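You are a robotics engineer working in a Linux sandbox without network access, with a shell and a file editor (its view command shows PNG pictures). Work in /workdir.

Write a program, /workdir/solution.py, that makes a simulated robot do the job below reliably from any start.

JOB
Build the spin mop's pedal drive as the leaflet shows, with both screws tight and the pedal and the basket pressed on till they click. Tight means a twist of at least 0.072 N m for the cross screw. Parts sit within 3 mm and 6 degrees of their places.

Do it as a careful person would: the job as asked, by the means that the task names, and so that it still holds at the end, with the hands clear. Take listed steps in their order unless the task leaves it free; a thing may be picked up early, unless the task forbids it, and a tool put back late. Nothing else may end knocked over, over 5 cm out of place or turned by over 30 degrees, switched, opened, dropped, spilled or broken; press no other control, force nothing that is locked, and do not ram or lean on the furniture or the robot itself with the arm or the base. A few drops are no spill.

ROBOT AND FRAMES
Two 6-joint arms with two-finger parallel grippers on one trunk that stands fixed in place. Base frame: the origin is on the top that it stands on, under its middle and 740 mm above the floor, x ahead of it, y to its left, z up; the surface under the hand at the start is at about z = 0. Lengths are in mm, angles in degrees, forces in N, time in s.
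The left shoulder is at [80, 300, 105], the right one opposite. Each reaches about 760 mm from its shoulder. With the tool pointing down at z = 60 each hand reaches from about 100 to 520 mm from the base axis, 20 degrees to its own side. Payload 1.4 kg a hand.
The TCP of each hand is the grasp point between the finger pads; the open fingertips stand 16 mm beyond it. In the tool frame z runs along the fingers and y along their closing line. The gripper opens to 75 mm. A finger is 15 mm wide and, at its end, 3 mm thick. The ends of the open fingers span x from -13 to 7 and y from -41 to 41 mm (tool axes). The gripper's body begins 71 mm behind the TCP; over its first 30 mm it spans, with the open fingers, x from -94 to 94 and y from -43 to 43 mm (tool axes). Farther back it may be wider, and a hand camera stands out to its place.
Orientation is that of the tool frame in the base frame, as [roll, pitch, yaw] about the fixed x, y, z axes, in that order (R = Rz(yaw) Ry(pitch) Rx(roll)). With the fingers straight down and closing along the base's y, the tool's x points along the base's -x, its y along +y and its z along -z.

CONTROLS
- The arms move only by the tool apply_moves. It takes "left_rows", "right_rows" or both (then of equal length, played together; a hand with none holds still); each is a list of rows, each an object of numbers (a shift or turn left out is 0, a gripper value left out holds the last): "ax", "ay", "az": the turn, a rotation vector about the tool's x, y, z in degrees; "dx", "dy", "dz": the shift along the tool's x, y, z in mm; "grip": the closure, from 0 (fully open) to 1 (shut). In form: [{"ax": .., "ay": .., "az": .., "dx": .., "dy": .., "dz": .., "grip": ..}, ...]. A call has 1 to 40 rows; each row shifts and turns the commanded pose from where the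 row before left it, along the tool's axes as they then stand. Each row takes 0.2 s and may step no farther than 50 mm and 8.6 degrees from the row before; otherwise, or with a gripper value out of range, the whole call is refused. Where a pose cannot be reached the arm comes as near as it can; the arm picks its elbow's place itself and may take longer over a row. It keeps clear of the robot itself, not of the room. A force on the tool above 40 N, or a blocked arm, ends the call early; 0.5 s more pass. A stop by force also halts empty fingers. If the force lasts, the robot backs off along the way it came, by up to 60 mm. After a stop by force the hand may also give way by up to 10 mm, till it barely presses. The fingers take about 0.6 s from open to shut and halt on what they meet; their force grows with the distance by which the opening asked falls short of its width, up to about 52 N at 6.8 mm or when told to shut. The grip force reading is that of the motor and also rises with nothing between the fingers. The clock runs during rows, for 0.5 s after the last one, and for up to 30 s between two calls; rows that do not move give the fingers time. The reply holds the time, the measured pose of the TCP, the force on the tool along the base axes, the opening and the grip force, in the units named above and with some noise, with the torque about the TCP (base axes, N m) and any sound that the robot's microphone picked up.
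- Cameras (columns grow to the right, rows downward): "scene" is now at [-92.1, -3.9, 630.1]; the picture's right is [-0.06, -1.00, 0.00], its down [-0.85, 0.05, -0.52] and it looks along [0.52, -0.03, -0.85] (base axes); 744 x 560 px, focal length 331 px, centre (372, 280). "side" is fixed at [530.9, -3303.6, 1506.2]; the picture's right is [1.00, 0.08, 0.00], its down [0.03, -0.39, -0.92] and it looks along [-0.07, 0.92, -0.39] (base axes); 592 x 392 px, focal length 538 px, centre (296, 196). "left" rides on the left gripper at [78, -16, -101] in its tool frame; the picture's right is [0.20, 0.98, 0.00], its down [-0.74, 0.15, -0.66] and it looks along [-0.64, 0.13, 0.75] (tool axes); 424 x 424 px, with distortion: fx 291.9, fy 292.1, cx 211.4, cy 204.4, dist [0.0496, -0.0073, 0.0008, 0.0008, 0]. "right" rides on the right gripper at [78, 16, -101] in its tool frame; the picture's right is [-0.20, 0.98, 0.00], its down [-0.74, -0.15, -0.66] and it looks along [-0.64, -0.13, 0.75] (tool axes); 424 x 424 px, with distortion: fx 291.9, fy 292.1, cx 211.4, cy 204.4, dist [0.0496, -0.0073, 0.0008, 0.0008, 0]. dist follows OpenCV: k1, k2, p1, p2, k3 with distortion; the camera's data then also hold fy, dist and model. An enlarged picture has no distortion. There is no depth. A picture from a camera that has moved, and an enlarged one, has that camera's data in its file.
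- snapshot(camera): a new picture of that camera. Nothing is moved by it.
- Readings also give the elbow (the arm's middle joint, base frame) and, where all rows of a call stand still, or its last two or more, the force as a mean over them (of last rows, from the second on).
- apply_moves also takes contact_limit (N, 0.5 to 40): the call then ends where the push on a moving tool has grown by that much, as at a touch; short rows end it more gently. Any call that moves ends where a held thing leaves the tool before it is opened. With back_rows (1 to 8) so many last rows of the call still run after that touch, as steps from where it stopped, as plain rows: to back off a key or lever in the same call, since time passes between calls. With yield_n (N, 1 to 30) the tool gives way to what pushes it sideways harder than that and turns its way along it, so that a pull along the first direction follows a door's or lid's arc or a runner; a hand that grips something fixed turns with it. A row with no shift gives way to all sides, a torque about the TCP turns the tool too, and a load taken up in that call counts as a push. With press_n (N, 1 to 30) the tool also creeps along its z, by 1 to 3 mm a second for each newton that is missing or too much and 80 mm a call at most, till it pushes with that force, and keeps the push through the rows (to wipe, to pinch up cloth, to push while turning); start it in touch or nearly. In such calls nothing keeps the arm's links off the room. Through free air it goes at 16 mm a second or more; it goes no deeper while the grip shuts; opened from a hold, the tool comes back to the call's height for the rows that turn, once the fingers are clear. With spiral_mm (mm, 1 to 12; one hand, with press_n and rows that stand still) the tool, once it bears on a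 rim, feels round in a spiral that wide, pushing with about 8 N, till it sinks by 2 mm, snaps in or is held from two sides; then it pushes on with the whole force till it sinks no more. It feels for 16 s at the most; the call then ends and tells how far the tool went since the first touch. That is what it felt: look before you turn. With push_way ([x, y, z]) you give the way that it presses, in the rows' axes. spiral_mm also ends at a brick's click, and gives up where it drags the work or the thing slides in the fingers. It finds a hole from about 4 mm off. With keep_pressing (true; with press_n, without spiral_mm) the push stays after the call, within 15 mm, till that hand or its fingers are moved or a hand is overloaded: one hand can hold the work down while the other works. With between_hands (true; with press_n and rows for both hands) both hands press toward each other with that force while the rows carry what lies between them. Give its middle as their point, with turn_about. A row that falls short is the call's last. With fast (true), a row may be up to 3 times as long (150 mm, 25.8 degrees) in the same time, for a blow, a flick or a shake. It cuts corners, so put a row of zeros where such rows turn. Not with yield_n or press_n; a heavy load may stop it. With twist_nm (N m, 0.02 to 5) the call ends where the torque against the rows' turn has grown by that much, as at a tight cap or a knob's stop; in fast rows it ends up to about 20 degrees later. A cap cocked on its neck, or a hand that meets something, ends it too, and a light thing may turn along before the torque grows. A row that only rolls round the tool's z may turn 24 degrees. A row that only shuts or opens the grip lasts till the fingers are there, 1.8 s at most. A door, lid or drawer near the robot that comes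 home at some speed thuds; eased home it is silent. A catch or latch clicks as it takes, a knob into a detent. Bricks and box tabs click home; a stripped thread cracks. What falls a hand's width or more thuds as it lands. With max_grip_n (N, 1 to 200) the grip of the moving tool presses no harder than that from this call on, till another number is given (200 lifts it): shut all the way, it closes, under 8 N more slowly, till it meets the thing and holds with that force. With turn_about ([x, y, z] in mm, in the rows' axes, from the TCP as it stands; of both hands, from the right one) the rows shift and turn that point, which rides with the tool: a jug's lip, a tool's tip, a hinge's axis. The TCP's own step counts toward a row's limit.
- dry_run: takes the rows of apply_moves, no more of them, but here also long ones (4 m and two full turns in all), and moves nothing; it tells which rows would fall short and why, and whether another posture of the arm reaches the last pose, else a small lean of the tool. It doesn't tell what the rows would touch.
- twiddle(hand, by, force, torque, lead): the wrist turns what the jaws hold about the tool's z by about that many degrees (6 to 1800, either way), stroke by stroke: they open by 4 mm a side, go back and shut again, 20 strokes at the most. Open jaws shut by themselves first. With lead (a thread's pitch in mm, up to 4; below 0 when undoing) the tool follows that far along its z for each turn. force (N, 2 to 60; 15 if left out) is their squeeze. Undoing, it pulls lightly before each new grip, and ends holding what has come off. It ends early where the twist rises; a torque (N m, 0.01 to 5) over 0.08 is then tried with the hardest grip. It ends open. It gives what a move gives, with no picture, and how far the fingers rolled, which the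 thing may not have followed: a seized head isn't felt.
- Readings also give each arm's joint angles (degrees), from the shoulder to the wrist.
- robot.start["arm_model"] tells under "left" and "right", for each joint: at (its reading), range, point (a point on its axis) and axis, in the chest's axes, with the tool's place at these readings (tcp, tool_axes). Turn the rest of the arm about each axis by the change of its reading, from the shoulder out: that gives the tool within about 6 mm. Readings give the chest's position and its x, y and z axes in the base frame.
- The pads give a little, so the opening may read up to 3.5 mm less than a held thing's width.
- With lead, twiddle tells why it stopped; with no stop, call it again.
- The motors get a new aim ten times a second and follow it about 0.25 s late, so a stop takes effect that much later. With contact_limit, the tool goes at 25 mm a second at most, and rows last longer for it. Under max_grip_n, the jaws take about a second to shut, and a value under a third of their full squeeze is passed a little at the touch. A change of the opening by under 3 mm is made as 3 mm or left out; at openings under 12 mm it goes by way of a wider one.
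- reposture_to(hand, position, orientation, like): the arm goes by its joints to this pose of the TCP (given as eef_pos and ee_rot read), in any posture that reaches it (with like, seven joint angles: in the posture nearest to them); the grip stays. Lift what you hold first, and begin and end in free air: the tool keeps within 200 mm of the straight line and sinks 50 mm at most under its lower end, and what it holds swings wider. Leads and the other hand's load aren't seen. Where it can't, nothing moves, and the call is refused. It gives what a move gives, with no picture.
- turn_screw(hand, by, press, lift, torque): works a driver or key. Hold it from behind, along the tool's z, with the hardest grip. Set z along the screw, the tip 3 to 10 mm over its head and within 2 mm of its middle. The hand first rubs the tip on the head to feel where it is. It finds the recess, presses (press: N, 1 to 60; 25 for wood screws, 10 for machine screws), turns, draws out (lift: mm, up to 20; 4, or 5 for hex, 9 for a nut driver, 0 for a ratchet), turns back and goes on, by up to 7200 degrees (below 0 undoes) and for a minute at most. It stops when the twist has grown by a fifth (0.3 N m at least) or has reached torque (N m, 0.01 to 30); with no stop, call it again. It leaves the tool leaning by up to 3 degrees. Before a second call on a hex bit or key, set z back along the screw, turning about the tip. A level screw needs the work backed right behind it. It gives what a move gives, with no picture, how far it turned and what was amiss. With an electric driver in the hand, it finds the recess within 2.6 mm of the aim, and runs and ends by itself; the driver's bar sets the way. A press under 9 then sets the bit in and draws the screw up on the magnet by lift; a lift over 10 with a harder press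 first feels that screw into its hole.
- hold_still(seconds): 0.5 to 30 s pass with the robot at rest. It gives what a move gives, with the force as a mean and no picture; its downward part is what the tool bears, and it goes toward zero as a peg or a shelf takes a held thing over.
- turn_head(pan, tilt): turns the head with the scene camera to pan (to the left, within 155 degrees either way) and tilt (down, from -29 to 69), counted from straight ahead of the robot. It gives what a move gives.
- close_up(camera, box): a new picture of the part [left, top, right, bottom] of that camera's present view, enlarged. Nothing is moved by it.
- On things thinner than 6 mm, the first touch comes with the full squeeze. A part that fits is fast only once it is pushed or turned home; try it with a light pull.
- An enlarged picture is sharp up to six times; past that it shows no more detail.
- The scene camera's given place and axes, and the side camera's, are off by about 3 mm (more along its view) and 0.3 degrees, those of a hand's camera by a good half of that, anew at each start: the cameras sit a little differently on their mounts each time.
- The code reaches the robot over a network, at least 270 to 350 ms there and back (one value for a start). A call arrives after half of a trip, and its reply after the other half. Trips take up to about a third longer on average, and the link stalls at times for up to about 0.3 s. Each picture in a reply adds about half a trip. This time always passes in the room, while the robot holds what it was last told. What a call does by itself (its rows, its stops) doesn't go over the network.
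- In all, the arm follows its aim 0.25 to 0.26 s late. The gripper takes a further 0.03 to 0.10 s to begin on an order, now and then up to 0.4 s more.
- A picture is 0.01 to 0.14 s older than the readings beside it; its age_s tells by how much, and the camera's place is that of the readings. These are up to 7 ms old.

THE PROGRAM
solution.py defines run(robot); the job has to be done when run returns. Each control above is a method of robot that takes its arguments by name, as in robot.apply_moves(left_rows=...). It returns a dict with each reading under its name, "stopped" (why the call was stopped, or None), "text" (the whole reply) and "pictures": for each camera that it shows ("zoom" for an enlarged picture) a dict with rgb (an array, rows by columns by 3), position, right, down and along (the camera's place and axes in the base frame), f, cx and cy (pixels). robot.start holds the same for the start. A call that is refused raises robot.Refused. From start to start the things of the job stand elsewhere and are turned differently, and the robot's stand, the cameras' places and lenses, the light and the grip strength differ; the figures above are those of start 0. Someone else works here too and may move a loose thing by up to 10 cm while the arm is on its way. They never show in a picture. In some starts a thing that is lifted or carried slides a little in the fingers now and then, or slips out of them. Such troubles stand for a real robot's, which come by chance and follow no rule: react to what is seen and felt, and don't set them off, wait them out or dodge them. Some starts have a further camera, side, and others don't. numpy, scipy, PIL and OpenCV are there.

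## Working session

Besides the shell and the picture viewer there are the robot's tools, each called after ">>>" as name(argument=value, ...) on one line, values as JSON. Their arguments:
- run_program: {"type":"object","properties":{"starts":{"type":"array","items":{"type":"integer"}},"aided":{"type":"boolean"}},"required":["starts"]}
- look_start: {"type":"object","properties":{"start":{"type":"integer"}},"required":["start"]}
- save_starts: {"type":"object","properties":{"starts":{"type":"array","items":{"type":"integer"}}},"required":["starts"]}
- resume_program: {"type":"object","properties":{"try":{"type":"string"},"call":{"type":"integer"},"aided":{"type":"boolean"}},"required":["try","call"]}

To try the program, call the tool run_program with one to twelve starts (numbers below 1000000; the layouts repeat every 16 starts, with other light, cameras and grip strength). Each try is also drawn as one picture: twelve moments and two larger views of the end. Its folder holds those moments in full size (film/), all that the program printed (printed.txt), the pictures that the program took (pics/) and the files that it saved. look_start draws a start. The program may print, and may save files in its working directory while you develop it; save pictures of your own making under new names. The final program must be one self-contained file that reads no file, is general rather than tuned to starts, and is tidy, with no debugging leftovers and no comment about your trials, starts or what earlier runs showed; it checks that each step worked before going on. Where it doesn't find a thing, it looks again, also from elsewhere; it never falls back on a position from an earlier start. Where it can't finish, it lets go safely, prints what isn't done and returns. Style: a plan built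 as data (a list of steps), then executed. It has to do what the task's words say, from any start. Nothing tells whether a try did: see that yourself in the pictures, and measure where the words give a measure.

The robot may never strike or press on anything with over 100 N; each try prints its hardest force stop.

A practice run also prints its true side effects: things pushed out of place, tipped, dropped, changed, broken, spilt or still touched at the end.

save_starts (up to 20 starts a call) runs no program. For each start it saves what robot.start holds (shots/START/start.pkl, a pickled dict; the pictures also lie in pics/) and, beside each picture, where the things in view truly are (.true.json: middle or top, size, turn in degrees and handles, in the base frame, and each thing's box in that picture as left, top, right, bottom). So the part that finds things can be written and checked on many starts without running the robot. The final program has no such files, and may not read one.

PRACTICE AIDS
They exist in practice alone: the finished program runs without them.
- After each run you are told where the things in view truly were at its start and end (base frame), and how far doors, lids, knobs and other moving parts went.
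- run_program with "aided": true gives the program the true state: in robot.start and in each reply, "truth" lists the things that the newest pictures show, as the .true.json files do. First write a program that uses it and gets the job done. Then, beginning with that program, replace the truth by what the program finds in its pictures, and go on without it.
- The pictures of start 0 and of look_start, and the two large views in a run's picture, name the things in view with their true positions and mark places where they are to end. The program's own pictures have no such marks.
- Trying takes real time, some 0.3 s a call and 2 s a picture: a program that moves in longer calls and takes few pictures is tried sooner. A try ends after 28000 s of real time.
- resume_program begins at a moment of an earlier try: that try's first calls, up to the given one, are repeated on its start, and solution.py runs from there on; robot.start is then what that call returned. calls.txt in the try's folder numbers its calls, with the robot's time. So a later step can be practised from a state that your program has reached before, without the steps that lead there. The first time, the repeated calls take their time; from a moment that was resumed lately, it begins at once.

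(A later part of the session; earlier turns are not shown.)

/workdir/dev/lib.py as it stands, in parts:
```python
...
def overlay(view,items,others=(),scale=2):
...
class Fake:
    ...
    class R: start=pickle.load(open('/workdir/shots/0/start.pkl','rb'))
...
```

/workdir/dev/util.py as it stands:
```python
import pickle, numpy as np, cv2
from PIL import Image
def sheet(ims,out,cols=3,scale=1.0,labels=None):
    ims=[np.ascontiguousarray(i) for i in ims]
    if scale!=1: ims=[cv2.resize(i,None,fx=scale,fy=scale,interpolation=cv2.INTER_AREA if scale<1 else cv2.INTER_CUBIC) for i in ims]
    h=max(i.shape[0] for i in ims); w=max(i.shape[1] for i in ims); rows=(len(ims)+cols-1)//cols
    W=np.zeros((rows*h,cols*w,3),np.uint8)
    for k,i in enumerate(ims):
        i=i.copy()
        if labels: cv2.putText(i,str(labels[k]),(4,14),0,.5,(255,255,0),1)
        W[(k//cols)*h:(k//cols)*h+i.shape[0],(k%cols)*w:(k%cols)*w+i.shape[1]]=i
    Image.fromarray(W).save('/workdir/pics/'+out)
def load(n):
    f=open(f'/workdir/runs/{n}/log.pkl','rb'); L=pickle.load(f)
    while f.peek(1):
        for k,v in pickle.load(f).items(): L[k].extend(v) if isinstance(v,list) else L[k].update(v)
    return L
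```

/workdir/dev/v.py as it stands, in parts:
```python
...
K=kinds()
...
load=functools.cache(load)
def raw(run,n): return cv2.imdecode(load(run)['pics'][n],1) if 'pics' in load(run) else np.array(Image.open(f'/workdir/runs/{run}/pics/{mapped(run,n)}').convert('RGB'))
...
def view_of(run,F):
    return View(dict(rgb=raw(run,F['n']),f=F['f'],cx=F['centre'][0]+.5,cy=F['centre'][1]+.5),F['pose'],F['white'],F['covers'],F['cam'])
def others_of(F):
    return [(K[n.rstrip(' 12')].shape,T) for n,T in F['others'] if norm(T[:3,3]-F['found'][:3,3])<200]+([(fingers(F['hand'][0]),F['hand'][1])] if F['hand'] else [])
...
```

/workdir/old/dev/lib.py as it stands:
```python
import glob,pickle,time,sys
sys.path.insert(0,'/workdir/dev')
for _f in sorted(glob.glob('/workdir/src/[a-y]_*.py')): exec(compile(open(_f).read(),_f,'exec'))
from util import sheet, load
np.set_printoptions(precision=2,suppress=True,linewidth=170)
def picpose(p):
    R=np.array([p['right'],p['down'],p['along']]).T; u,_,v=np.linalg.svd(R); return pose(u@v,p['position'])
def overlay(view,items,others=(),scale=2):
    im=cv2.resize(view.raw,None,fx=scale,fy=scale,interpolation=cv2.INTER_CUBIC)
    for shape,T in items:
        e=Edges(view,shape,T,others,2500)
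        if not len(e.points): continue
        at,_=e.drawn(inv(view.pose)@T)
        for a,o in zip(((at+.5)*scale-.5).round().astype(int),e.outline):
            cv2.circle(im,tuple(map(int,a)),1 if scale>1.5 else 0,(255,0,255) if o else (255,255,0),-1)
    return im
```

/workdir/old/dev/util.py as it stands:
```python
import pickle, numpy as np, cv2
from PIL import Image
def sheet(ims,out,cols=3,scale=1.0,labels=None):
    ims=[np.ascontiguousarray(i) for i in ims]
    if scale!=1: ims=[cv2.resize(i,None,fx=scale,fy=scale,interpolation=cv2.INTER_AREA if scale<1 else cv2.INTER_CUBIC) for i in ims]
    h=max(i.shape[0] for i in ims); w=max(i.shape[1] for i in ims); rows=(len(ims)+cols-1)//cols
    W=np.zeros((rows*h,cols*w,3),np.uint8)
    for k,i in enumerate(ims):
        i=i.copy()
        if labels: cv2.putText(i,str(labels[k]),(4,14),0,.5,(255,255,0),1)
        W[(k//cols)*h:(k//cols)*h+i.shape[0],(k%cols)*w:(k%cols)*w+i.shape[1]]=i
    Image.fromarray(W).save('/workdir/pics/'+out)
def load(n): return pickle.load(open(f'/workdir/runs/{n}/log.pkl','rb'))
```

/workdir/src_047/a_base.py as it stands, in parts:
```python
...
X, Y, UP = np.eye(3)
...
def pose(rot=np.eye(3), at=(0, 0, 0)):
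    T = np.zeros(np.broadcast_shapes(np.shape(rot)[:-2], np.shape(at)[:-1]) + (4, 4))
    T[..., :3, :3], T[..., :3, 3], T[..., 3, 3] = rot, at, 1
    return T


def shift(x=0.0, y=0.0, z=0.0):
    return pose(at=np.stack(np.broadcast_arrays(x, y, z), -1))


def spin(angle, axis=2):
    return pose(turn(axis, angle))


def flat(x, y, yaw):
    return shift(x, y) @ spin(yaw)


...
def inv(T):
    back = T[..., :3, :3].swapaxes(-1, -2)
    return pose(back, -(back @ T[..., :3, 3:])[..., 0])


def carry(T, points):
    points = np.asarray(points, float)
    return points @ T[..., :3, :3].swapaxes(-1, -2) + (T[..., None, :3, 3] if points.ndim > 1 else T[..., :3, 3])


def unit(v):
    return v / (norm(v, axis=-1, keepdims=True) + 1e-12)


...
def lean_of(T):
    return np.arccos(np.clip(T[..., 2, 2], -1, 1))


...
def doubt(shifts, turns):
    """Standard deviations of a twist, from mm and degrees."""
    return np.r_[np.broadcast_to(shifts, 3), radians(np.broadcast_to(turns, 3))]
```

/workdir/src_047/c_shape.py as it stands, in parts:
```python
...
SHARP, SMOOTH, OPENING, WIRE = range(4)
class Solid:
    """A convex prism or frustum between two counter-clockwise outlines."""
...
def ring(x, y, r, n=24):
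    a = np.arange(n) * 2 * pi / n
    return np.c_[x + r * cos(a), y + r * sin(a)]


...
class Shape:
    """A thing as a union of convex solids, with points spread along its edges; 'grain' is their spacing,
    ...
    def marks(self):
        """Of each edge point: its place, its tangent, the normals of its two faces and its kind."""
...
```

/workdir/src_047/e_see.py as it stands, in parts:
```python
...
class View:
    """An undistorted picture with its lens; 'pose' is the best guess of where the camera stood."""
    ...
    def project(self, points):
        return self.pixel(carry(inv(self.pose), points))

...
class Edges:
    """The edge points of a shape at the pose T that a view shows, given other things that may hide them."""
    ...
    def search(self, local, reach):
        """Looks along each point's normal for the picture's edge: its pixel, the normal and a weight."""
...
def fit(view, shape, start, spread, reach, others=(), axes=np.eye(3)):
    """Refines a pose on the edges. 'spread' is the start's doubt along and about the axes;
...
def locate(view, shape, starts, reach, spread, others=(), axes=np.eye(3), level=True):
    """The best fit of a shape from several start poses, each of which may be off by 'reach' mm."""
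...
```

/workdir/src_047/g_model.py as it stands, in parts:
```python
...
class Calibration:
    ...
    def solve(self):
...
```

```bash
cd /workdir && grep "fit.*screwdriver\|TROUBLE" runs/048_start47/log.txt | head -12 | sed -E 's/  +/ /g' | cut -c1-150; for s in 32 33 34 35 36 38 39 40 42 43 46; do echo "$s: $(grep 'fit.*screwdriver ' runs/048_start$s/log.txt | grep -v held | awk '{printf "%s%s:%s ",substr($1,2),substr($4,1,1),$6}' | cut -c1-330)"; done
```

```text
[18 7s] fit scene screwdriver 0.86/0.81 sh1.00 d [ 0.8 -47.8 1.7] r [-0.1 -0. 93.1]
[19 7s] fit scene screwdriver 0.60/0.56 sh1.00 d [ 2.6 -0.3 2.6] r [-0.4 -0.2 -0.3]
[21 7s] fit scene screwdriver 0.61/0.67 sh0.60 d [32.7 -8.8 -0.1] r [ 0. -0.1 107.9]
[43 40s] fit scene screwdriver 0.86/0.80 sh1.00 d [ 4.2 -48. 2.8] r [-0.1 0.3 93.1]
[44 40s] fit scene screwdriver 0.69/0.64 sh1.00 d [-0.7 -0. 3.1] r [0.4 0. 0. ]
[123 182s] TROUBLE the bar is not where it was seen 
[140 192s] fit scene screwdriver 0.60/0.55 sh1.00 d [-0.7 0.1 1.8] r [0.4 0.2 0.2]
[145 192s] fit scene screwdriver 0.61/0.68 sh1.00 d [-2.3 50.5 -0.9] r [ -0.1 0. -95.9]
[147 192s] fit scene screwdriver 0.77/0.77 sh1.00 d [ 53.3 -50.5 46.7] r [ -58.6 14.7 -163.6]
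[147 192s] fit scene screwdriver 0.82/0.82 sh1.00 d [-0. -0.2 -0. ] r [-2.1 -0.4 1.9]
[742 1241s] TROUBLE no hand can bring the screwdriver to its place 
[745 1247s] TROUBLE no hand can bring the screwdriver to its place 
32: 17s:0.91/0.89 18s:0.67/0.68 43s:0.61/0.64 43s:0.61/0.64 43s:0.61/0.64 65s:0.61/0.61 65s:0.60/0.60 65s:0.61/0.61 216r:0.73/0.75 216r:0.72/0.76 216r:0.73/0.75 259s:0.62/0.62 259s:0.63/0.63 259s:0.62/0.62 912l:0.90/0.90 914l:0.89/0.88 1199l:0.90/0.90 
33: 16s:0.94/0.94 17s:0.71/0.70 57s:0.67/0.69 57s:0.67/0.69 57s:0.67/0.69 642s:0.65/0.65 642s:0.63/0.64 642s:0.65/0.65 737l:0.76/0.80 737l:0.72/0.79 737l:0.76/0.80 739l:0.78/0.82 739l:0.65/0.68 739l:0.79/0.83 760l:0.95/0.90 762l:0.88/0.84 805l:0.89/0.85 807l:0.84/0.81 829s:0.91/0.93 830s:0.87/0.86 834l:0.69/0.77 834l:0.69/0.78 834l:
34: 37s:0.57/0.62 58s:0.54/0.60 111r:0.00/0.11 117l:0.49/0.49 118l:0.34/0.35 126r:0.15/0.19 132l:0.23/0.25 139r:0.00/0.09 146l:0.31/0.33 156r:0.30/0.36 156r:0.38/0.41 165l:0.52/0.52 166l:0.50/0.50 176r:0.40/0.42 177r:0.44/0.44 187l:0.38/0.58 188l:0.53/0.61 209l:0.97/0.97 210l:0.75/0.75 210l:0.52/0.60 211l:0.41/0.49 219r:0.33/0.33 10
35: 17s:0.91/0.89 18s:0.81/0.83 51s:0.73/0.75 51s:0.75/0.76 51s:0.73/0.75 446s:0.75/0.74 446s:0.76/0.76 446s:0.75/0.74 883s:0.73/0.76 883s:0.71/0.74 883s:0.73/0.76 
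36: 18s:0.96/0.96 19s:0.87/0.90 36s:0.75/0.80 36s:0.78/0.85 36s:0.81/0.86 54s:0.78/0.85 807l:0.84/0.94 809l:0.86/0.89 833l:0.79/0.84 839r:0.87/0.80 841r:0.84/0.81 1042r:0.88/0.84 1048l:0.81/0.83 1050l:0.81/0.85 1073l:0.86/0.95 
38: 16s:0.94/0.93 17s:0.70/0.70 63s:0.96/0.94 64s:0.69/0.70 755s:0.65/0.65 755s:0.72/0.70 755s:0.67/0.67 812r:0.69/0.79 812r:0.69/0.80 812r:0.69/0.79 814r:0.68/0.78 814r:0.66/0.79 814r:0.68/0.78 948r:0.66/0.80 948r:0.66/0.81 948r:0.66/0.80 
39: 18s:0.85/0.83 19s:0.70/0.70 40s:0.71/0.73 40s:0.72/0.74 40s:0.71/0.73 61s:0.63/0.62 61s:0.63/0.61 61s:0.64/0.68 834s:0.66/0.68 834s:0.67/0.69 834s:0.66/0.68 996r:0.75/0.79 996r:0.80/0.83 996r:0.75/0.79 996r:0.93/0.87 998r:0.80/0.85 1146r:0.96/0.91 
40: 18s:0.83/0.81 19s:0.70/0.70 317s:0.69/0.67 317s:0.68/0.65 317s:0.69/0.67 332s:0.74/0.73 332s:0.75/0.74 332s:0.74/0.73 347s:0.66/0.68 347s:0.68/0.71 347s:0.66/0.68 380s:0.71/0.68 380s:0.70/0.67 380s:0.71/0.68 398s:0.74/0.73 398s:0.73/0.72 398s:0.74/0.73 411s:0.67/0.67 411s:0.66/0.66 411s:0.67/0.67 952r:0.78/0.74 952r:0.81/0.81 95
42: 17s:0.59/0.66 18s:0.69/0.69 37s:0.63/0.65 58s:0.57/0.61 112r:0.00/0.00 127r:0.32/0.32 143r:0.00/0.00 160r:0.00/0.00 160r:0.24/0.31 180r:0.00/0.00 212l:0.00/0.00 212l:0.63/0.64 213l:0.40/0.40 213l:0.00/0.00 213l:0.77/0.78 214l:0.44/0.41 214l:0.40/0.44 215l:0.31/0.44 226r:0.79/0.79 227r:0.63/0.66 842s:0.67/0.66 842s:0.67/0.66 842s
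43: 17s:0.93/0.90 18s:0.77/0.78 38s:0.67/0.80 38s:0.68/0.81 38s:0.68/0.80 58s:0.66/0.67 58s:0.72/0.76 58s:0.68/0.70 1117r:0.92/0.88 1119r:0.89/0.87 1141s:0.75/0.77 1141s:0.77/0.79 
46: 18s:0.86/0.84 19s:0.63/0.69 58s:0.84/0.82 59s:0.66/0.70 620s:0.61/0.65 620s:0.58/0.65 620s:0.61/0.65 637s:0.59/0.64 637s:0.61/0.68 637s:0.59/0.64 654s:0.61/0.64 654s:0.60/0.65 654s:0.61/0.64 699s:0.54/0.59 699s:0.54/0.58 699s:0.54/0.59 702s:0.62/0.69 704s:0.66/0.66 704s:0.75/0.74 737s:0.84/0.82 738s:0.66/0.72 780s:0.57/0.66 780s
```

```bash
cd /workdir/dev && cat > vv.py <<'E'
"""vv.py 048 47:19 43:r1140 ... pictures from several tries"""
from v import *
ims=[]
for a in sys.argv[2:]:
    s,k=a.split(':'); run=f'{sys.argv[1]}_start{s}'; L=load(run)
    n=min(L['pics'],key=lambda m:abs(m-int(k.lstrip('r'))-.1)); Fs={F['name']:F for F in L['fits'] if F['n']==n}; im=raw(run,n)
    for F in Fs.values() if k[0]!='r' else ():
        v=view_of(run,F); v.raw=im; im=overlay(v,[(K[F['name'].rstrip(' 12')].shape,F['found'])],others_of(F),1)
    ims.append(im if im.shape[1]<500 else cv2.resize(im,(563,424),interpolation=cv2.INTER_AREA)[:,70:494])
sheet(ims,'a.png',min(3,len(ims)) if len(ims)!=4 else 2,1,sys.argv[2:])
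E
python vv.py 048 47:140 47:147 43:1140 43:1141 38:812 33:737
```

```text
(no output)
```

View /workdir/pics/a.png

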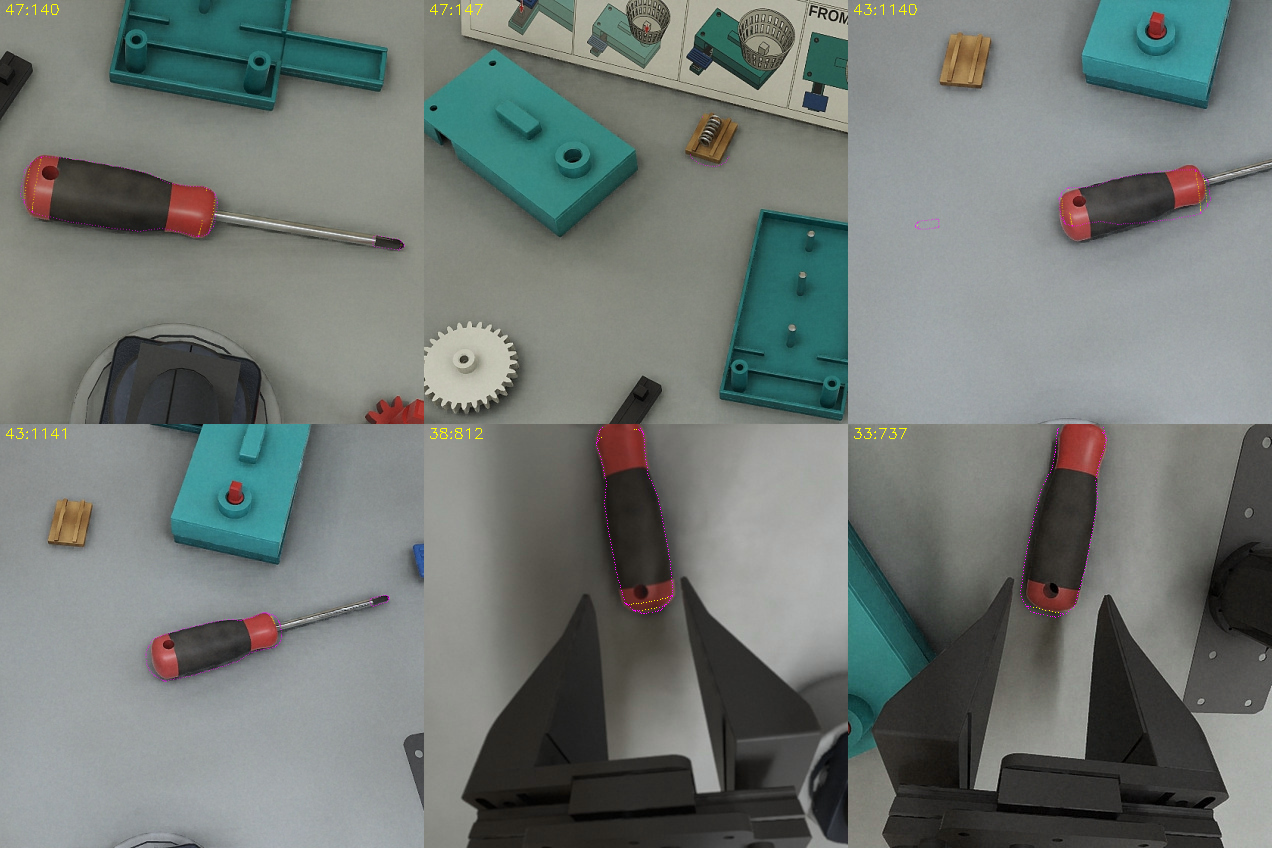

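```bash
cd /workdir/dev && sed -n 1,85p ../src/c_shape.py | grep -v '^$' && sed -n 108,126p ../src/c_shape.py && cat > t68.py <<'E'
from v import *
D=[]
for run in sorted(r.split('/')[-1] for r in glob.glob('/workdir/runs/04[3458]_start*')):
    L=load(run); tr=dict(L['truth']); seen={}
    for F in L['fits']:
        if F['name']=='screwdriver' and F['n'] in L.get('pics',()): seen.setdefault(F['n'],[]).append(F)
    for n,Fs in seen.items():
        F=max(Fs,key=lambda F:sum(F['merit'][:2])); ts=[t for t in tr.get(n,[]) if t['name']=='cross screwdriver']
        D.append(dict(F,run=run,jpg=L['pics'][n],truth=ts,first=Fs[0]))
    load.cache_clear()
pickle.dump(D,open('drv.pkl','wb')); print(len(D),sum(d['cam']=='scene' for d in D),sum(d['held'] for d in D)); print(D[0]['truth'])
E
python t68.py
```

```text
# ---------------------------------------------------------------- shapes and their edges
SHARP, SMOOTH, OPENING, WIRE = range(4)
class Solid:
    """A convex prism or frustum between two counter-clockwise outlines."""
    def __init__(self, low, high, z0, z1, sides=SHARP, rims=SHARP, edged=True, frame=np.eye(4)):
        n = len(low)
        a, b = carry(frame, np.c_[low, np.full(n, z0)]), carry(frame, np.c_[high, np.full(n, z1)])
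        nxt, up = (np.arange(n) + 1) % n, frame[:3, 2]
        faces = unit(np.cross(a[nxt] - a + b[nxt] - b, b - a))
        self.corners = np.r_[a, b]
        self.normals = np.r_[faces, [up, -up]]
        self.offsets = (self.normals @ self.corners.T).max(1)
        self.centre = self.corners.mean(0)
        self.radius = norm(self.corners - self.centre, axis=1).max()
        self.edges = []
        for i in range(n if edged else 0):
            self.edges += [(a[i], a[nxt[i]], faces[i], -up, rims), (b[i], b[nxt[i]], faces[i], up, rims),
                           (a[i], b[i], faces[i - 1], faces[i], sides)]
    def contains(self, points):
        return (points @ self.normals.T < self.offsets).all(1)
    def hides(self, points, ways):
        """Whether the ray from each point along its way meets the solid."""
        gap, rate = self.offsets - points @ self.normals.T, ways @ self.normals.T
        t = gap / np.where(np.abs(rate) < 1e-9, 1e-9, rate)
        return np.where(rate <= -1e-9, t, 0).max(1) < np.where(rate > -1e-9, t, np.inf).min(1) - 0.02
def rect(x0, x1, y0, y1):
    return np.array([[x0, y0], [x1, y0], [x1, y1], [x0, y1]], float)
def square(half):
    return rect(-half, half, -half, half)
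def bevelled(half_x, half_y, bevel):
    x, y = half_x - bevel, half_y - bevel
    half = np.array([[x, -half_y], [half_x, -y], [half_x, y], [x, half_y]])
    return np.r_[half, -half]
def ring(x, y, r, n=24):
    a = np.arange(n) * 2 * pi / n
    return np.c_[x + r * cos(a), y + r * sin(a)]
def box(x0, x1, y0, y1, z0, z1, **options):
    return Solid(rect(x0, x1, y0, y1), rect(x0, x1, y0, y1), z0, z1, **options)
def cone(x, y, r0, r1, z0, z1, n=24, **options):
    return Solid(ring(x, y, r0, n), ring(x, y, r1, n), z0, z1, SMOOTH, **options)
def tooth(root, tip, widths=(2.1, 1.8, 0.7)):
    """The outline of a tooth along +x, from its half widths at the root, the middle and the tip."""
    xs = [root - 0.6, (root + tip) / 2, tip]
    return np.array([[x, -w] for x, w in zip(xs, widths)] + [[x, w] for x, w in zip(xs[::-1], widths[::-1])])
def gear(teeth, z0, z1, phase=0.0):
    """A spur gear of module 2.5 with a tooth at the angle 'phase'."""
    root, tip = 1.25 * teeth - 2.85, 1.25 * teeth + 2.35
    outline = tooth(root, tip)
    return [cone(0, 0, root, root, z0, z1, 48)] + [
        Solid(outline, outline, z0, z1, frame=spin(phase + 2 * pi * k / teeth)) for k in range(teeth)]
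def hole(x, y, z, r, n=24):
    """The edges of a round opening in a top face."""
    p = np.c_[ring(x, y, r, n), np.full(n, z)]
    return [(p[i - 1], p[i], unit([x, y, z] - (p[i - 1] + p[i]) / 2), UP, OPENING) for i in range(n)]
def wire(path, radius):
    """The two outlines of a round wire along a path."""
    return [(a, b, side * radius * UP, UP, WIRE) for a, b in zip(path, path[1:]) for side in (1, -1)]
        rows = self.spread([edge for solid in self.solids for edge in solid.edges])
        n1, n2 = rows[:, 6:9], rows[:, 9:12]
        buried = np.zeros(len(rows), bool)
        for way, solid in product((n1 - 0.5 * n2, n2 - 0.5 * n1, n1 + n2), self.solids):
            buried |= solid.contains(rows[:, :3] + 0.05 * way)
        rows = np.r_[rows[~buried], self.spread(self.lines)]
        return rows[:, :3], rows[:, 3:6], rows[:, 6:9], rows[:, 9:12], rows[:, 12]

    def hides(self, points, ways):
        hidden = np.zeros(len(points), bool)
        along = ways @ self.centres.T - (points * ways).sum(1)[:, None]
        apart = (points ** 2).sum(1)[:, None] - 2 * points @ self.centres.T + (self.centres ** 2).sum(1)
        near = (apart - along ** 2 < self.radii ** 2) & (along > -self.radii)
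        for k in np.flatnonzero(near.any(0)):
            rays = np.flatnonzero(near[:, k] & ~hidden)
            hidden[rays] = self.solids[k].hides(points[rays], ways[rays])
        return hidden


391 236 50
[{'name': 'cross screwdriver', 'centre': [200.0, -60.0, 15.0], 'size': [204.0, 34.0, 31.0], 'yaw': -121.0, 'tilt': 0, 'foot_top_z': [0.0, 31.0], 'handles': [[229.0, -12.0, 15.0]]}]
```

```bash
cd /workdir/dev && cat > t69.py <<'E'
from v import *
D=pickle.load(open('drv.pkl','rb')); kd=K['screwdriver']
def vw(d): return View(dict(rgb=cv2.imdecode(d['jpg'],1),f=d['f'],cx=d['centre'][0]+.5,cy=d['centre'][1]+.5),d['pose'],d['white'],d['covers'],d['cam'])
def true(d):
    ts=[t for t in d['truth'] if abs(t['centre'][2]-15)<3 and t['tilt']<5]
    if not ts or d['held']: return None
    t=min(ts,key=lambda t:norm(t['centre']-carry(d['found'],[0,0,102]))); return flat(*t['centre'][:2],radians(t['yaw']+180))@kd.lie
for d in D: d['T']=true(d); d['good']=d['T'] is not None and norm(carry(d['T'],[[0,0,0],[0,0,200]])-carry(d['found'],[[0,0,0],[0,0,200]]),axis=1).max()<25
if __name__=='__main__':
    G=[d for d in D if d['good']]; print(len(G),[(i,d['run'][:3]+d['run'][9:],d['n'],d['cam'][0],round(d['f']/norm(d['pose'][:3,3]-carry(d['found'],[0,0,150])),1)) for i,d in enumerate(G) if d['cam']!='scene' and d['merit'][2]>.95])
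    ims=[]
    for d in [G[0],G[60]]+[d for d in G if d['cam']!='scene' and d['merit'][2]>.95][:2]:
        v=vw(d); im=overlay(v,[(kd.shape,d['found'])],(),4); a,b=(v.project(carry(d['found'],[[0,0,85],[0,0,215]]))+.5)*4-.5
        u=(b-a)/1200; M=np.c_[u,[-u[1],u[0]],a-190*np.array([-u[1],u[0]])]
        ims.append(cv2.resize(cv2.warpAffine(im,M,(1200,380),flags=cv2.WARP_INVERSE_MAP|cv2.INTER_LINEAR),(760,240),interpolation=cv2.INTER_AREA))
    sheet(ims,'a.png',2,1,list('abcd'))
E
python t69.py
```

```text
230 [(22, '04314', 514, 'l', np.float64(1.9)), (120, '04515', 613, 'l', np.float64(2.1)), (152, '04833', 834, 'l', np.float64(2.1))]
```

View /workdir/pics/a.png

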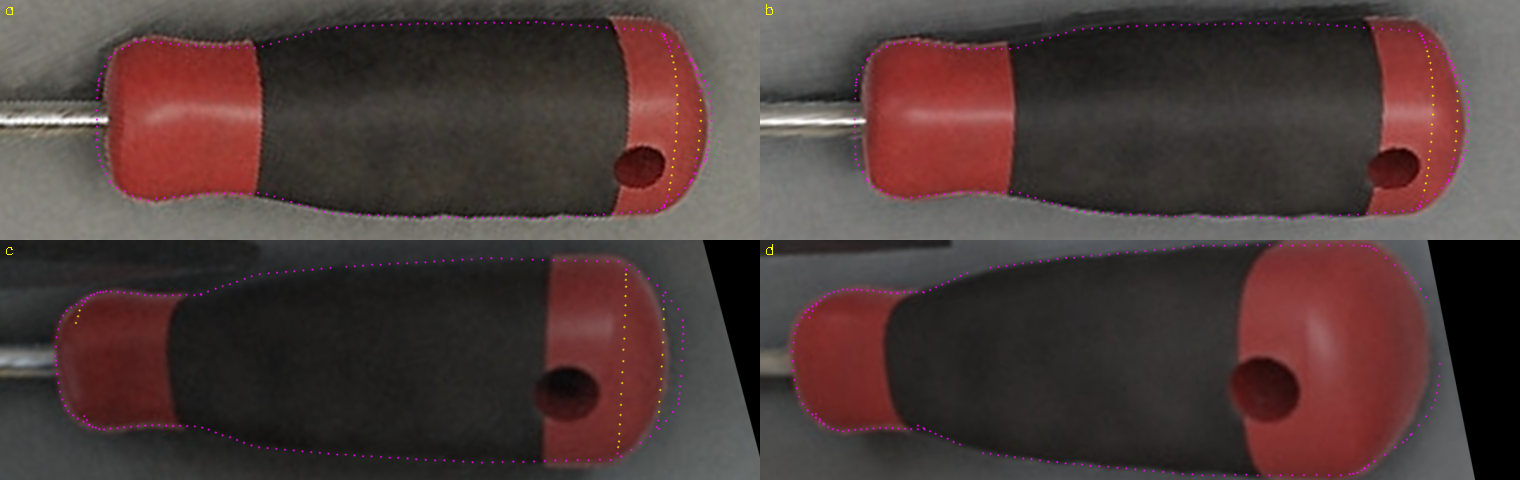

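```bash
cd /workdir/dev && cat > t70.py <<'E'
from t69 import *
def lathe(profile, section, colour, grain, bands, flaw=None):
    solids = [Solid(r0 * section, r1 * section, z0, z1, edged=False) for (z0, r0), (z1, r1) in zip(profile, profile[1:])]
    n, edges = len(section), []
    faces = [[-UP] * n] + [solid.normals[:n] for solid in solids] + [[UP] * n]
    rings = [np.c_[r * section, np.full(n, z)] for z, r in profile]
    for k, i in product(range(len(rings)), range(n)):
        edges.append((rings[k][i - 1], rings[k][i], faces[k][i - 1], faces[k + 1][i - 1], SHARP if k in bands else SMOOTH))
        edges += [(rings[k - 1][i], rings[k][i], faces[k][i - 1], faces[k][i], SMOOTH)] * (k > 0)
    return Shape(solids, colour, grain, edges, flaw)
P0=[(102.9,8.5),(104.6,11.6),(109,13.2),(119,12),(127.3,12),(140,15.2),(154,15.9),(175,16.3),(188,16.3),(197,15.7),(201.5,12.6),(204.2,6.5)]
def build(x,base=None):
    P=[(0,.7),(2.4,2.7),(15.9,3),(x[0]-.2,3)]+list(x[:24].reshape(-1,2))
    sec=ring(0,0,1,20)/norm(ring(0,0,1,20),x[24],axis=1,keepdims=True)*[x[25],1]
    S=lathe(P,sec,'handle',1.5,(2,8,12),3.0)
    if base is None: S.cnt=np.array([max(1,round(norm(b-a)/1.5)) for a,b,*_ in S.lines])
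    else: S.cnt=base.cnt
    A=np.array([np.r_[a,b,n1,n2,k] for a,b,n1,n2,k in S.lines]); R=np.repeat(A,S.cnt,0); t=np.concatenate([(np.arange(n)+.5)/n for n in S.cnt])[:,None]
    S.__dict__['marks']=(R[:,:3]+t*(R[:,3:6]-R[:,:3]),unit(R[:,3:6]-R[:,:3]),R[:,6:9],R[:,9:12],R[:,12]); return S
if __name__=='__main__':
    x=np.r_[np.ravel(P0),2.5,.93]; step=np.r_[np.tile([1.,.5],12),.2,.02]
    G=[d for d in D if d['good'] and d['merit'][2]>.6]; sc=[d for d in G if d['cam']=='scene'][::6]; hd=[d for d in G if d['cam']!='scene' and sum(d['merit'][:2])>1.66]; G=sc+hd; print(len(sc),len(hd))
    for d in G: d['v']=vw(d); d['P']=d['found']
    for it in range(7):
        S=build(x); Ss=[build(x+e*step*.05,S).marks[0] for e in np.eye(len(x))]; H=np.eye(len(x))*8; g=np.zeros(len(x)); ms=[]
        for d in G:
            v=d['v']; o=others_of(d); f=fit(v,S,d['P'],doubt([2,2,.5],[.3,.3,2]),3 if it<2 else 1,o); d['P']=f.pose; ms.append(f.merit)
            e=Edges(v,S,f.pose,o,600); found,n,w=e.search(inv(v.pose)@f.pose,3); pr=lambda p,T=f.pose:(v.project(carry(T,p))*n).sum(1); b=pr(e.points); r=(found*n).sum(1)-b
            w=np.minimum(w,.3)/(1+(r/.8)**2); J=np.array([(pr(p[e.index])-b)/.05 for p in Ss]).T
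            Jp=np.array([(pr(e.points,shift(*t[:3])@f.pose@spin(t[3],0))-b)/.01 for t in np.diag([.01,.01,.003,.0001])]).T
            A=np.linalg.inv((Jp.T*w)@Jp+np.eye(4)*.5); B=(J.T*w)@Jp; H+=(J.T*w)@J-B@A@B.T; g+=J.T@(w*r)-B@A@Jp.T@(w*r)
        x=x+np.linalg.solve(H,g)*step; print(it,np.percentile(ms[:len(sc)],[0,50]),np.percentile(ms[len(sc):],[0,50]))
    print(x[:24].reshape(-1,2).round(1).tolist(),x[24:]); np.save('drvx.npy',x)
    print('tip z',np.median([d['P'][2,3] for d in sc]),np.median([d['P'][2,3] for d in hd]))
E
time python t70.py
```

```text
26 40
0 [0.46 0.86] [0.64 0.91]
1 [0.47 0.87] [0.65 0.93]
2 [0.49 0.87] [0.67 0.95]
3 [0.47 0.87] [0.68 0.95]
4 [0.46 0.87] [0.66 0.95]
5 [0.48 0.86] [0.66 0.95]
6 [0.47 0.84] [0.66 0.95]
[[103.1, 9.1], [104.8, 11.4], [109.6, 13.0], [120.0, 11.8], [126.9, 12.3], [141.4, 15.0], [153.4, 15.9], [175.1, 16.0], [188.0, 15.9], [197.0, 15.3], [200.7, 12.7], [203.7, 6.7]] [2.74 0.97]
tip z 7.093278684994521 6.406777935309949
real	0m19.602s
user	0m19.196s
sys	0m0.383s
```

```bash
cd /workdir/dev && cat > t71.py <<'E'
from t70 import *
x=np.load('drvx.npy'); S=build(x); out={'s':[],'h':[]}; low=[]
for d in [d for d in D if d['good'] and d['merit'][2]>.6]:
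    v=vw(d); o=others_of(d); c=carry(d['found'],[0,0,160])
    st=[pose(at=c*[1,1,0]+[0,0,15.3])@spin(np.arctan2(d['found'][1,2],d['found'][0,2]))@spin(radians(a),1)@shift(z=-160) for a in (85.6,87.8,90)]
    fs=[locate(v,S,[T],6,doubt([3,3,1],[.2,.2,2]),o) for T in st]; f=max(fs,key=lambda f:f.merit); g=fit(v,S,f.pose,doubt([3,3,1.5],[4,4,2]),1,o)
    out['s' if d['cam']=='scene' else 'h'].append([f.merit for f in fs]+[g.merit,degrees(lean_of(g.pose)),degrees(np.arcsin(g.pose[2,1])),carry(g.pose,[0,0,160])[2]])
    if f.merit<.72: low.append((f.merit,d['run'],d['n'],d['cam'],overlay(v,[(S,f.pose)],o,1)))
for k in out: print(k,len(out[k]),'\n',np.percentile(out[k],[5,25,50,75],axis=0))
low.sort(key=lambda l:l[0]); print(len(low),[(round(l[0],2),)+l[1:4] for l in low[:12]])
sheet([l[4] if l[4].shape[1]<500 else l[4][68:492,160:584] for l in low[::max(1,len(low)//3)][:3]],'a.png',3,1,list('abc'))
E
python t71.py
```

```text
s 156 
 [[ 0.57  0.56  0.5   0.61 85.59 -3.67 15.82]
 [ 0.71  0.72  0.64  0.74 85.91 -0.67 17.19]
 [ 0.79  0.81  0.72  0.79 86.05  1.84 17.87]
 [ 0.85  0.86  0.78  0.87 86.29  3.83 18.53]]
h 72 
 [[ 0.56  0.54  0.47  0.58 85.45 -1.28 14.59]
 [ 0.79  0.76  0.63  0.82 85.99  1.45 15.39]
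 [ 0.89  0.89  0.81  0.92 86.46  4.55 16.05]
 [ 0.96  0.96  0.9   0.96 86.94  6.01 16.37]]
39 [(np.float64(0.53), '048_start46', 796, 'scene'), (np.float64(0.54), '043_start14', 491, 'left'), (np.float64(0.54), '048_start46', 38, 'scene'), (np.float64(0.55), '048_start33', 834, 'left'), (np.float64(0.56), '043_start6', 36, 'scene'), (np.float64(0.56), '043_start14', 513, 'left'), (np.float64(0.57), '045_start14', 182, 'scene'), (np.float64(0.58), '044_start6', 30, 'scene'), (np.float64(0.58), '045_start15', 615, 'left'), (np.float64(0.59), '043_start14', 514, 'left'), (np.float64(0.59), '048_start46', 873, 'scene'), (np.float64(0.59), '045_start14', 573, 'left')]
```

View /workdir/pics/a.png

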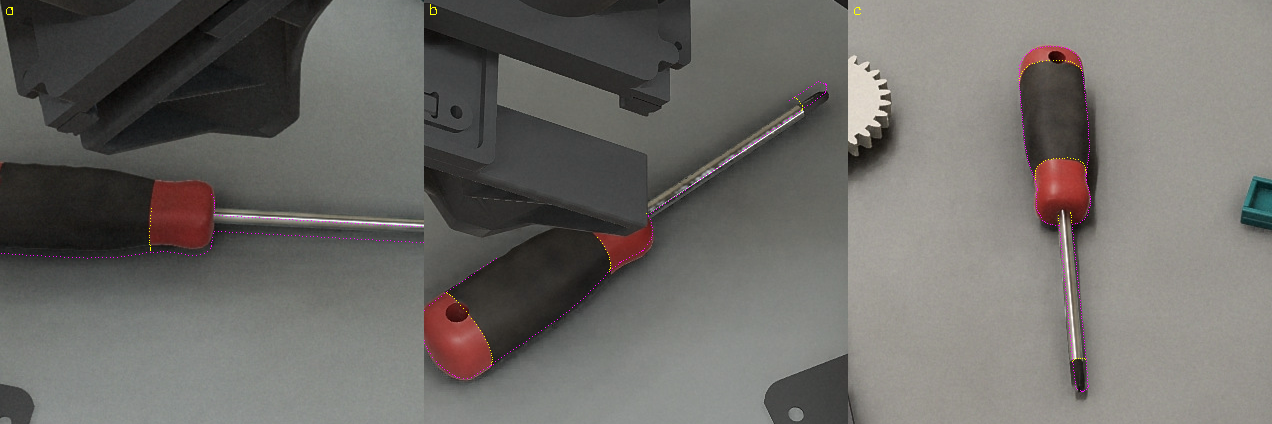

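```bash
cd /workdir/dev && cat > t72.py <<'E'
from t70 import *
import lib
x=np.load('drvx.npy'); P=[tuple(p) for p in x[:24].reshape(-1,2)]
sec=ring(0,0,1,20)/norm(ring(0,0,1,20),2.7,axis=1,keepdims=True)*[.96,1]
H=lathe(P,sec,'handle',1.5,(4,8),3.); B=lathe([(0,.7),(2.4,2.7),(15.9,3)],ring(0,0,1,12),'black',1.5,())
noshaft=lambda c:Shape(H.solids+B.solids,c,1.5,H.lines+B.lines,3.)
full=lambda c:lathe([(0,.7),(2.4,2.7),(15.9,3),(102.9,3)]+P,sec,c,1.5,(2,8,12),3.)
t0=lib.tint
def t1(c,rgb):
    if c=='h2':
        level=rgb.mean(-1)+.05; return np.clip(t0('red',rgb)+t0('black',rgb)*np.clip((.7-level)/.3,0,1),0,1)
    if c=='h3':
        level=rgb.mean(-1)+.05; return np.clip(t0('red',rgb)+t0('black',rgb)*np.clip((.62-level)/.3,0,1),0,1)
    return t0(c,rgb)
lib.tint=t1
V={'old':kd.shape,'ns':noshaft('handle'),'ns2':noshaft('h2'),'ns3':noshaft('h3'),'nsN':noshaft(None),'f2':full('h2'),'f3':full('h3'),'fN':full(None)}
rng=np.random.default_rng(0); R={k:[] for k in V}; cams=[]
for d in [d for d in D if d['good'] and d['merit'][2]>.6]:
    v=vw(d); o=others_of(d); c=carry(d['T'],[0,0,153]); T=shift(*rng.normal(0,2,2))@d['T']; cams.append(d['cam']=='scene')
    for k,S in V.items():
        st=pose(at=c)@spin(radians([0,-2,2]))@pose(at=-c)@T; f=locate(v,S,st,12,doubt(4,[2,2,3]),o); g=locate(v,S,pose(at=c)@spin(pi)@pose(at=-c)@st,12,doubt(4,[2,2,3]),o)
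        R[k].append([f.merit,g.merit,norm((carry(f.pose,[0,0,153])-c)[:2]),abs(carry(f.pose,[0,0,153])[2]-c[2])])
cams=np.array(cams)
for k in V:
    A=np.array(R[k]); print(k,*[f'| m{np.percentile(a[:,0],[0,5,50])} flip{a[:,1].max():.2f} xy{np.percentile(a[:,2],[50,95])} z{np.percentile(a[:,3],[50,95])}' for a in (A[cams],A[~cams])])
E
time python t72.py
```

```text
old | m[0.47 0.58 0.71] flip0.57 xy[3.31 8.74] z[ 5.02 11.43] | m[0.61 0.65 0.82] flip0.70 xy[2.91 5.84] z[ 1.52 13.11]
ns | m[0.64 0.82 0.89] flip0.54 xy[2.79 5.88] z[3.19 4.52] | m[0.65 0.75 0.93] flip0.67 xy[3.04 5.5 ] z[1.08 3.26]
ns2 | m[0.61 0.81 0.89] flip0.57 xy[2.73 5.81] z[2.98 4.25] | m[0.62 0.74 0.91] flip0.66 xy[3.01 5.74] z[ 1.   13.05]
ns3 | m[0.52 0.81 0.91] flip0.60 xy[2.76 5.73] z[2.85 4.24] | m[0.67 0.74 0.93] flip0.66 xy[3.   5.51] z[0.83 9.86]
nsN | m[0.76 0.88 0.94] flip0.70 xy[2.91 7.23] z[3.6  6.04] | m[0.81 0.86 0.97] flip0.66 xy[2.95 4.82] z[1.17 3.28]
f2 | m[0.54 0.63 0.83] flip0.50 xy[ 3.01 13.16] z[ 2.62 24.57] | m[0.49 0.56 0.9 ] flip0.68 xy[3.15 5.72] z[ 0.92 10.04]
f3 | m[0.61 0.66 0.86] flip0.51 xy[3.1 7.8] z[2.61 5.12] | m[0.54 0.59 0.91] flip0.67 xy[3.05 5.52] z[0.83 6.62]
fN | m[0.64 0.74 0.91] flip0.57 xy[2.94 7.26] z[3.61 6.02] | m[0.71 0.8  0.96] flip0.65 xy[2.98 4.81] z[1.18 3.  ]
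real	6m23.716s
user	6m22.768s
sys	0m0.995s
```

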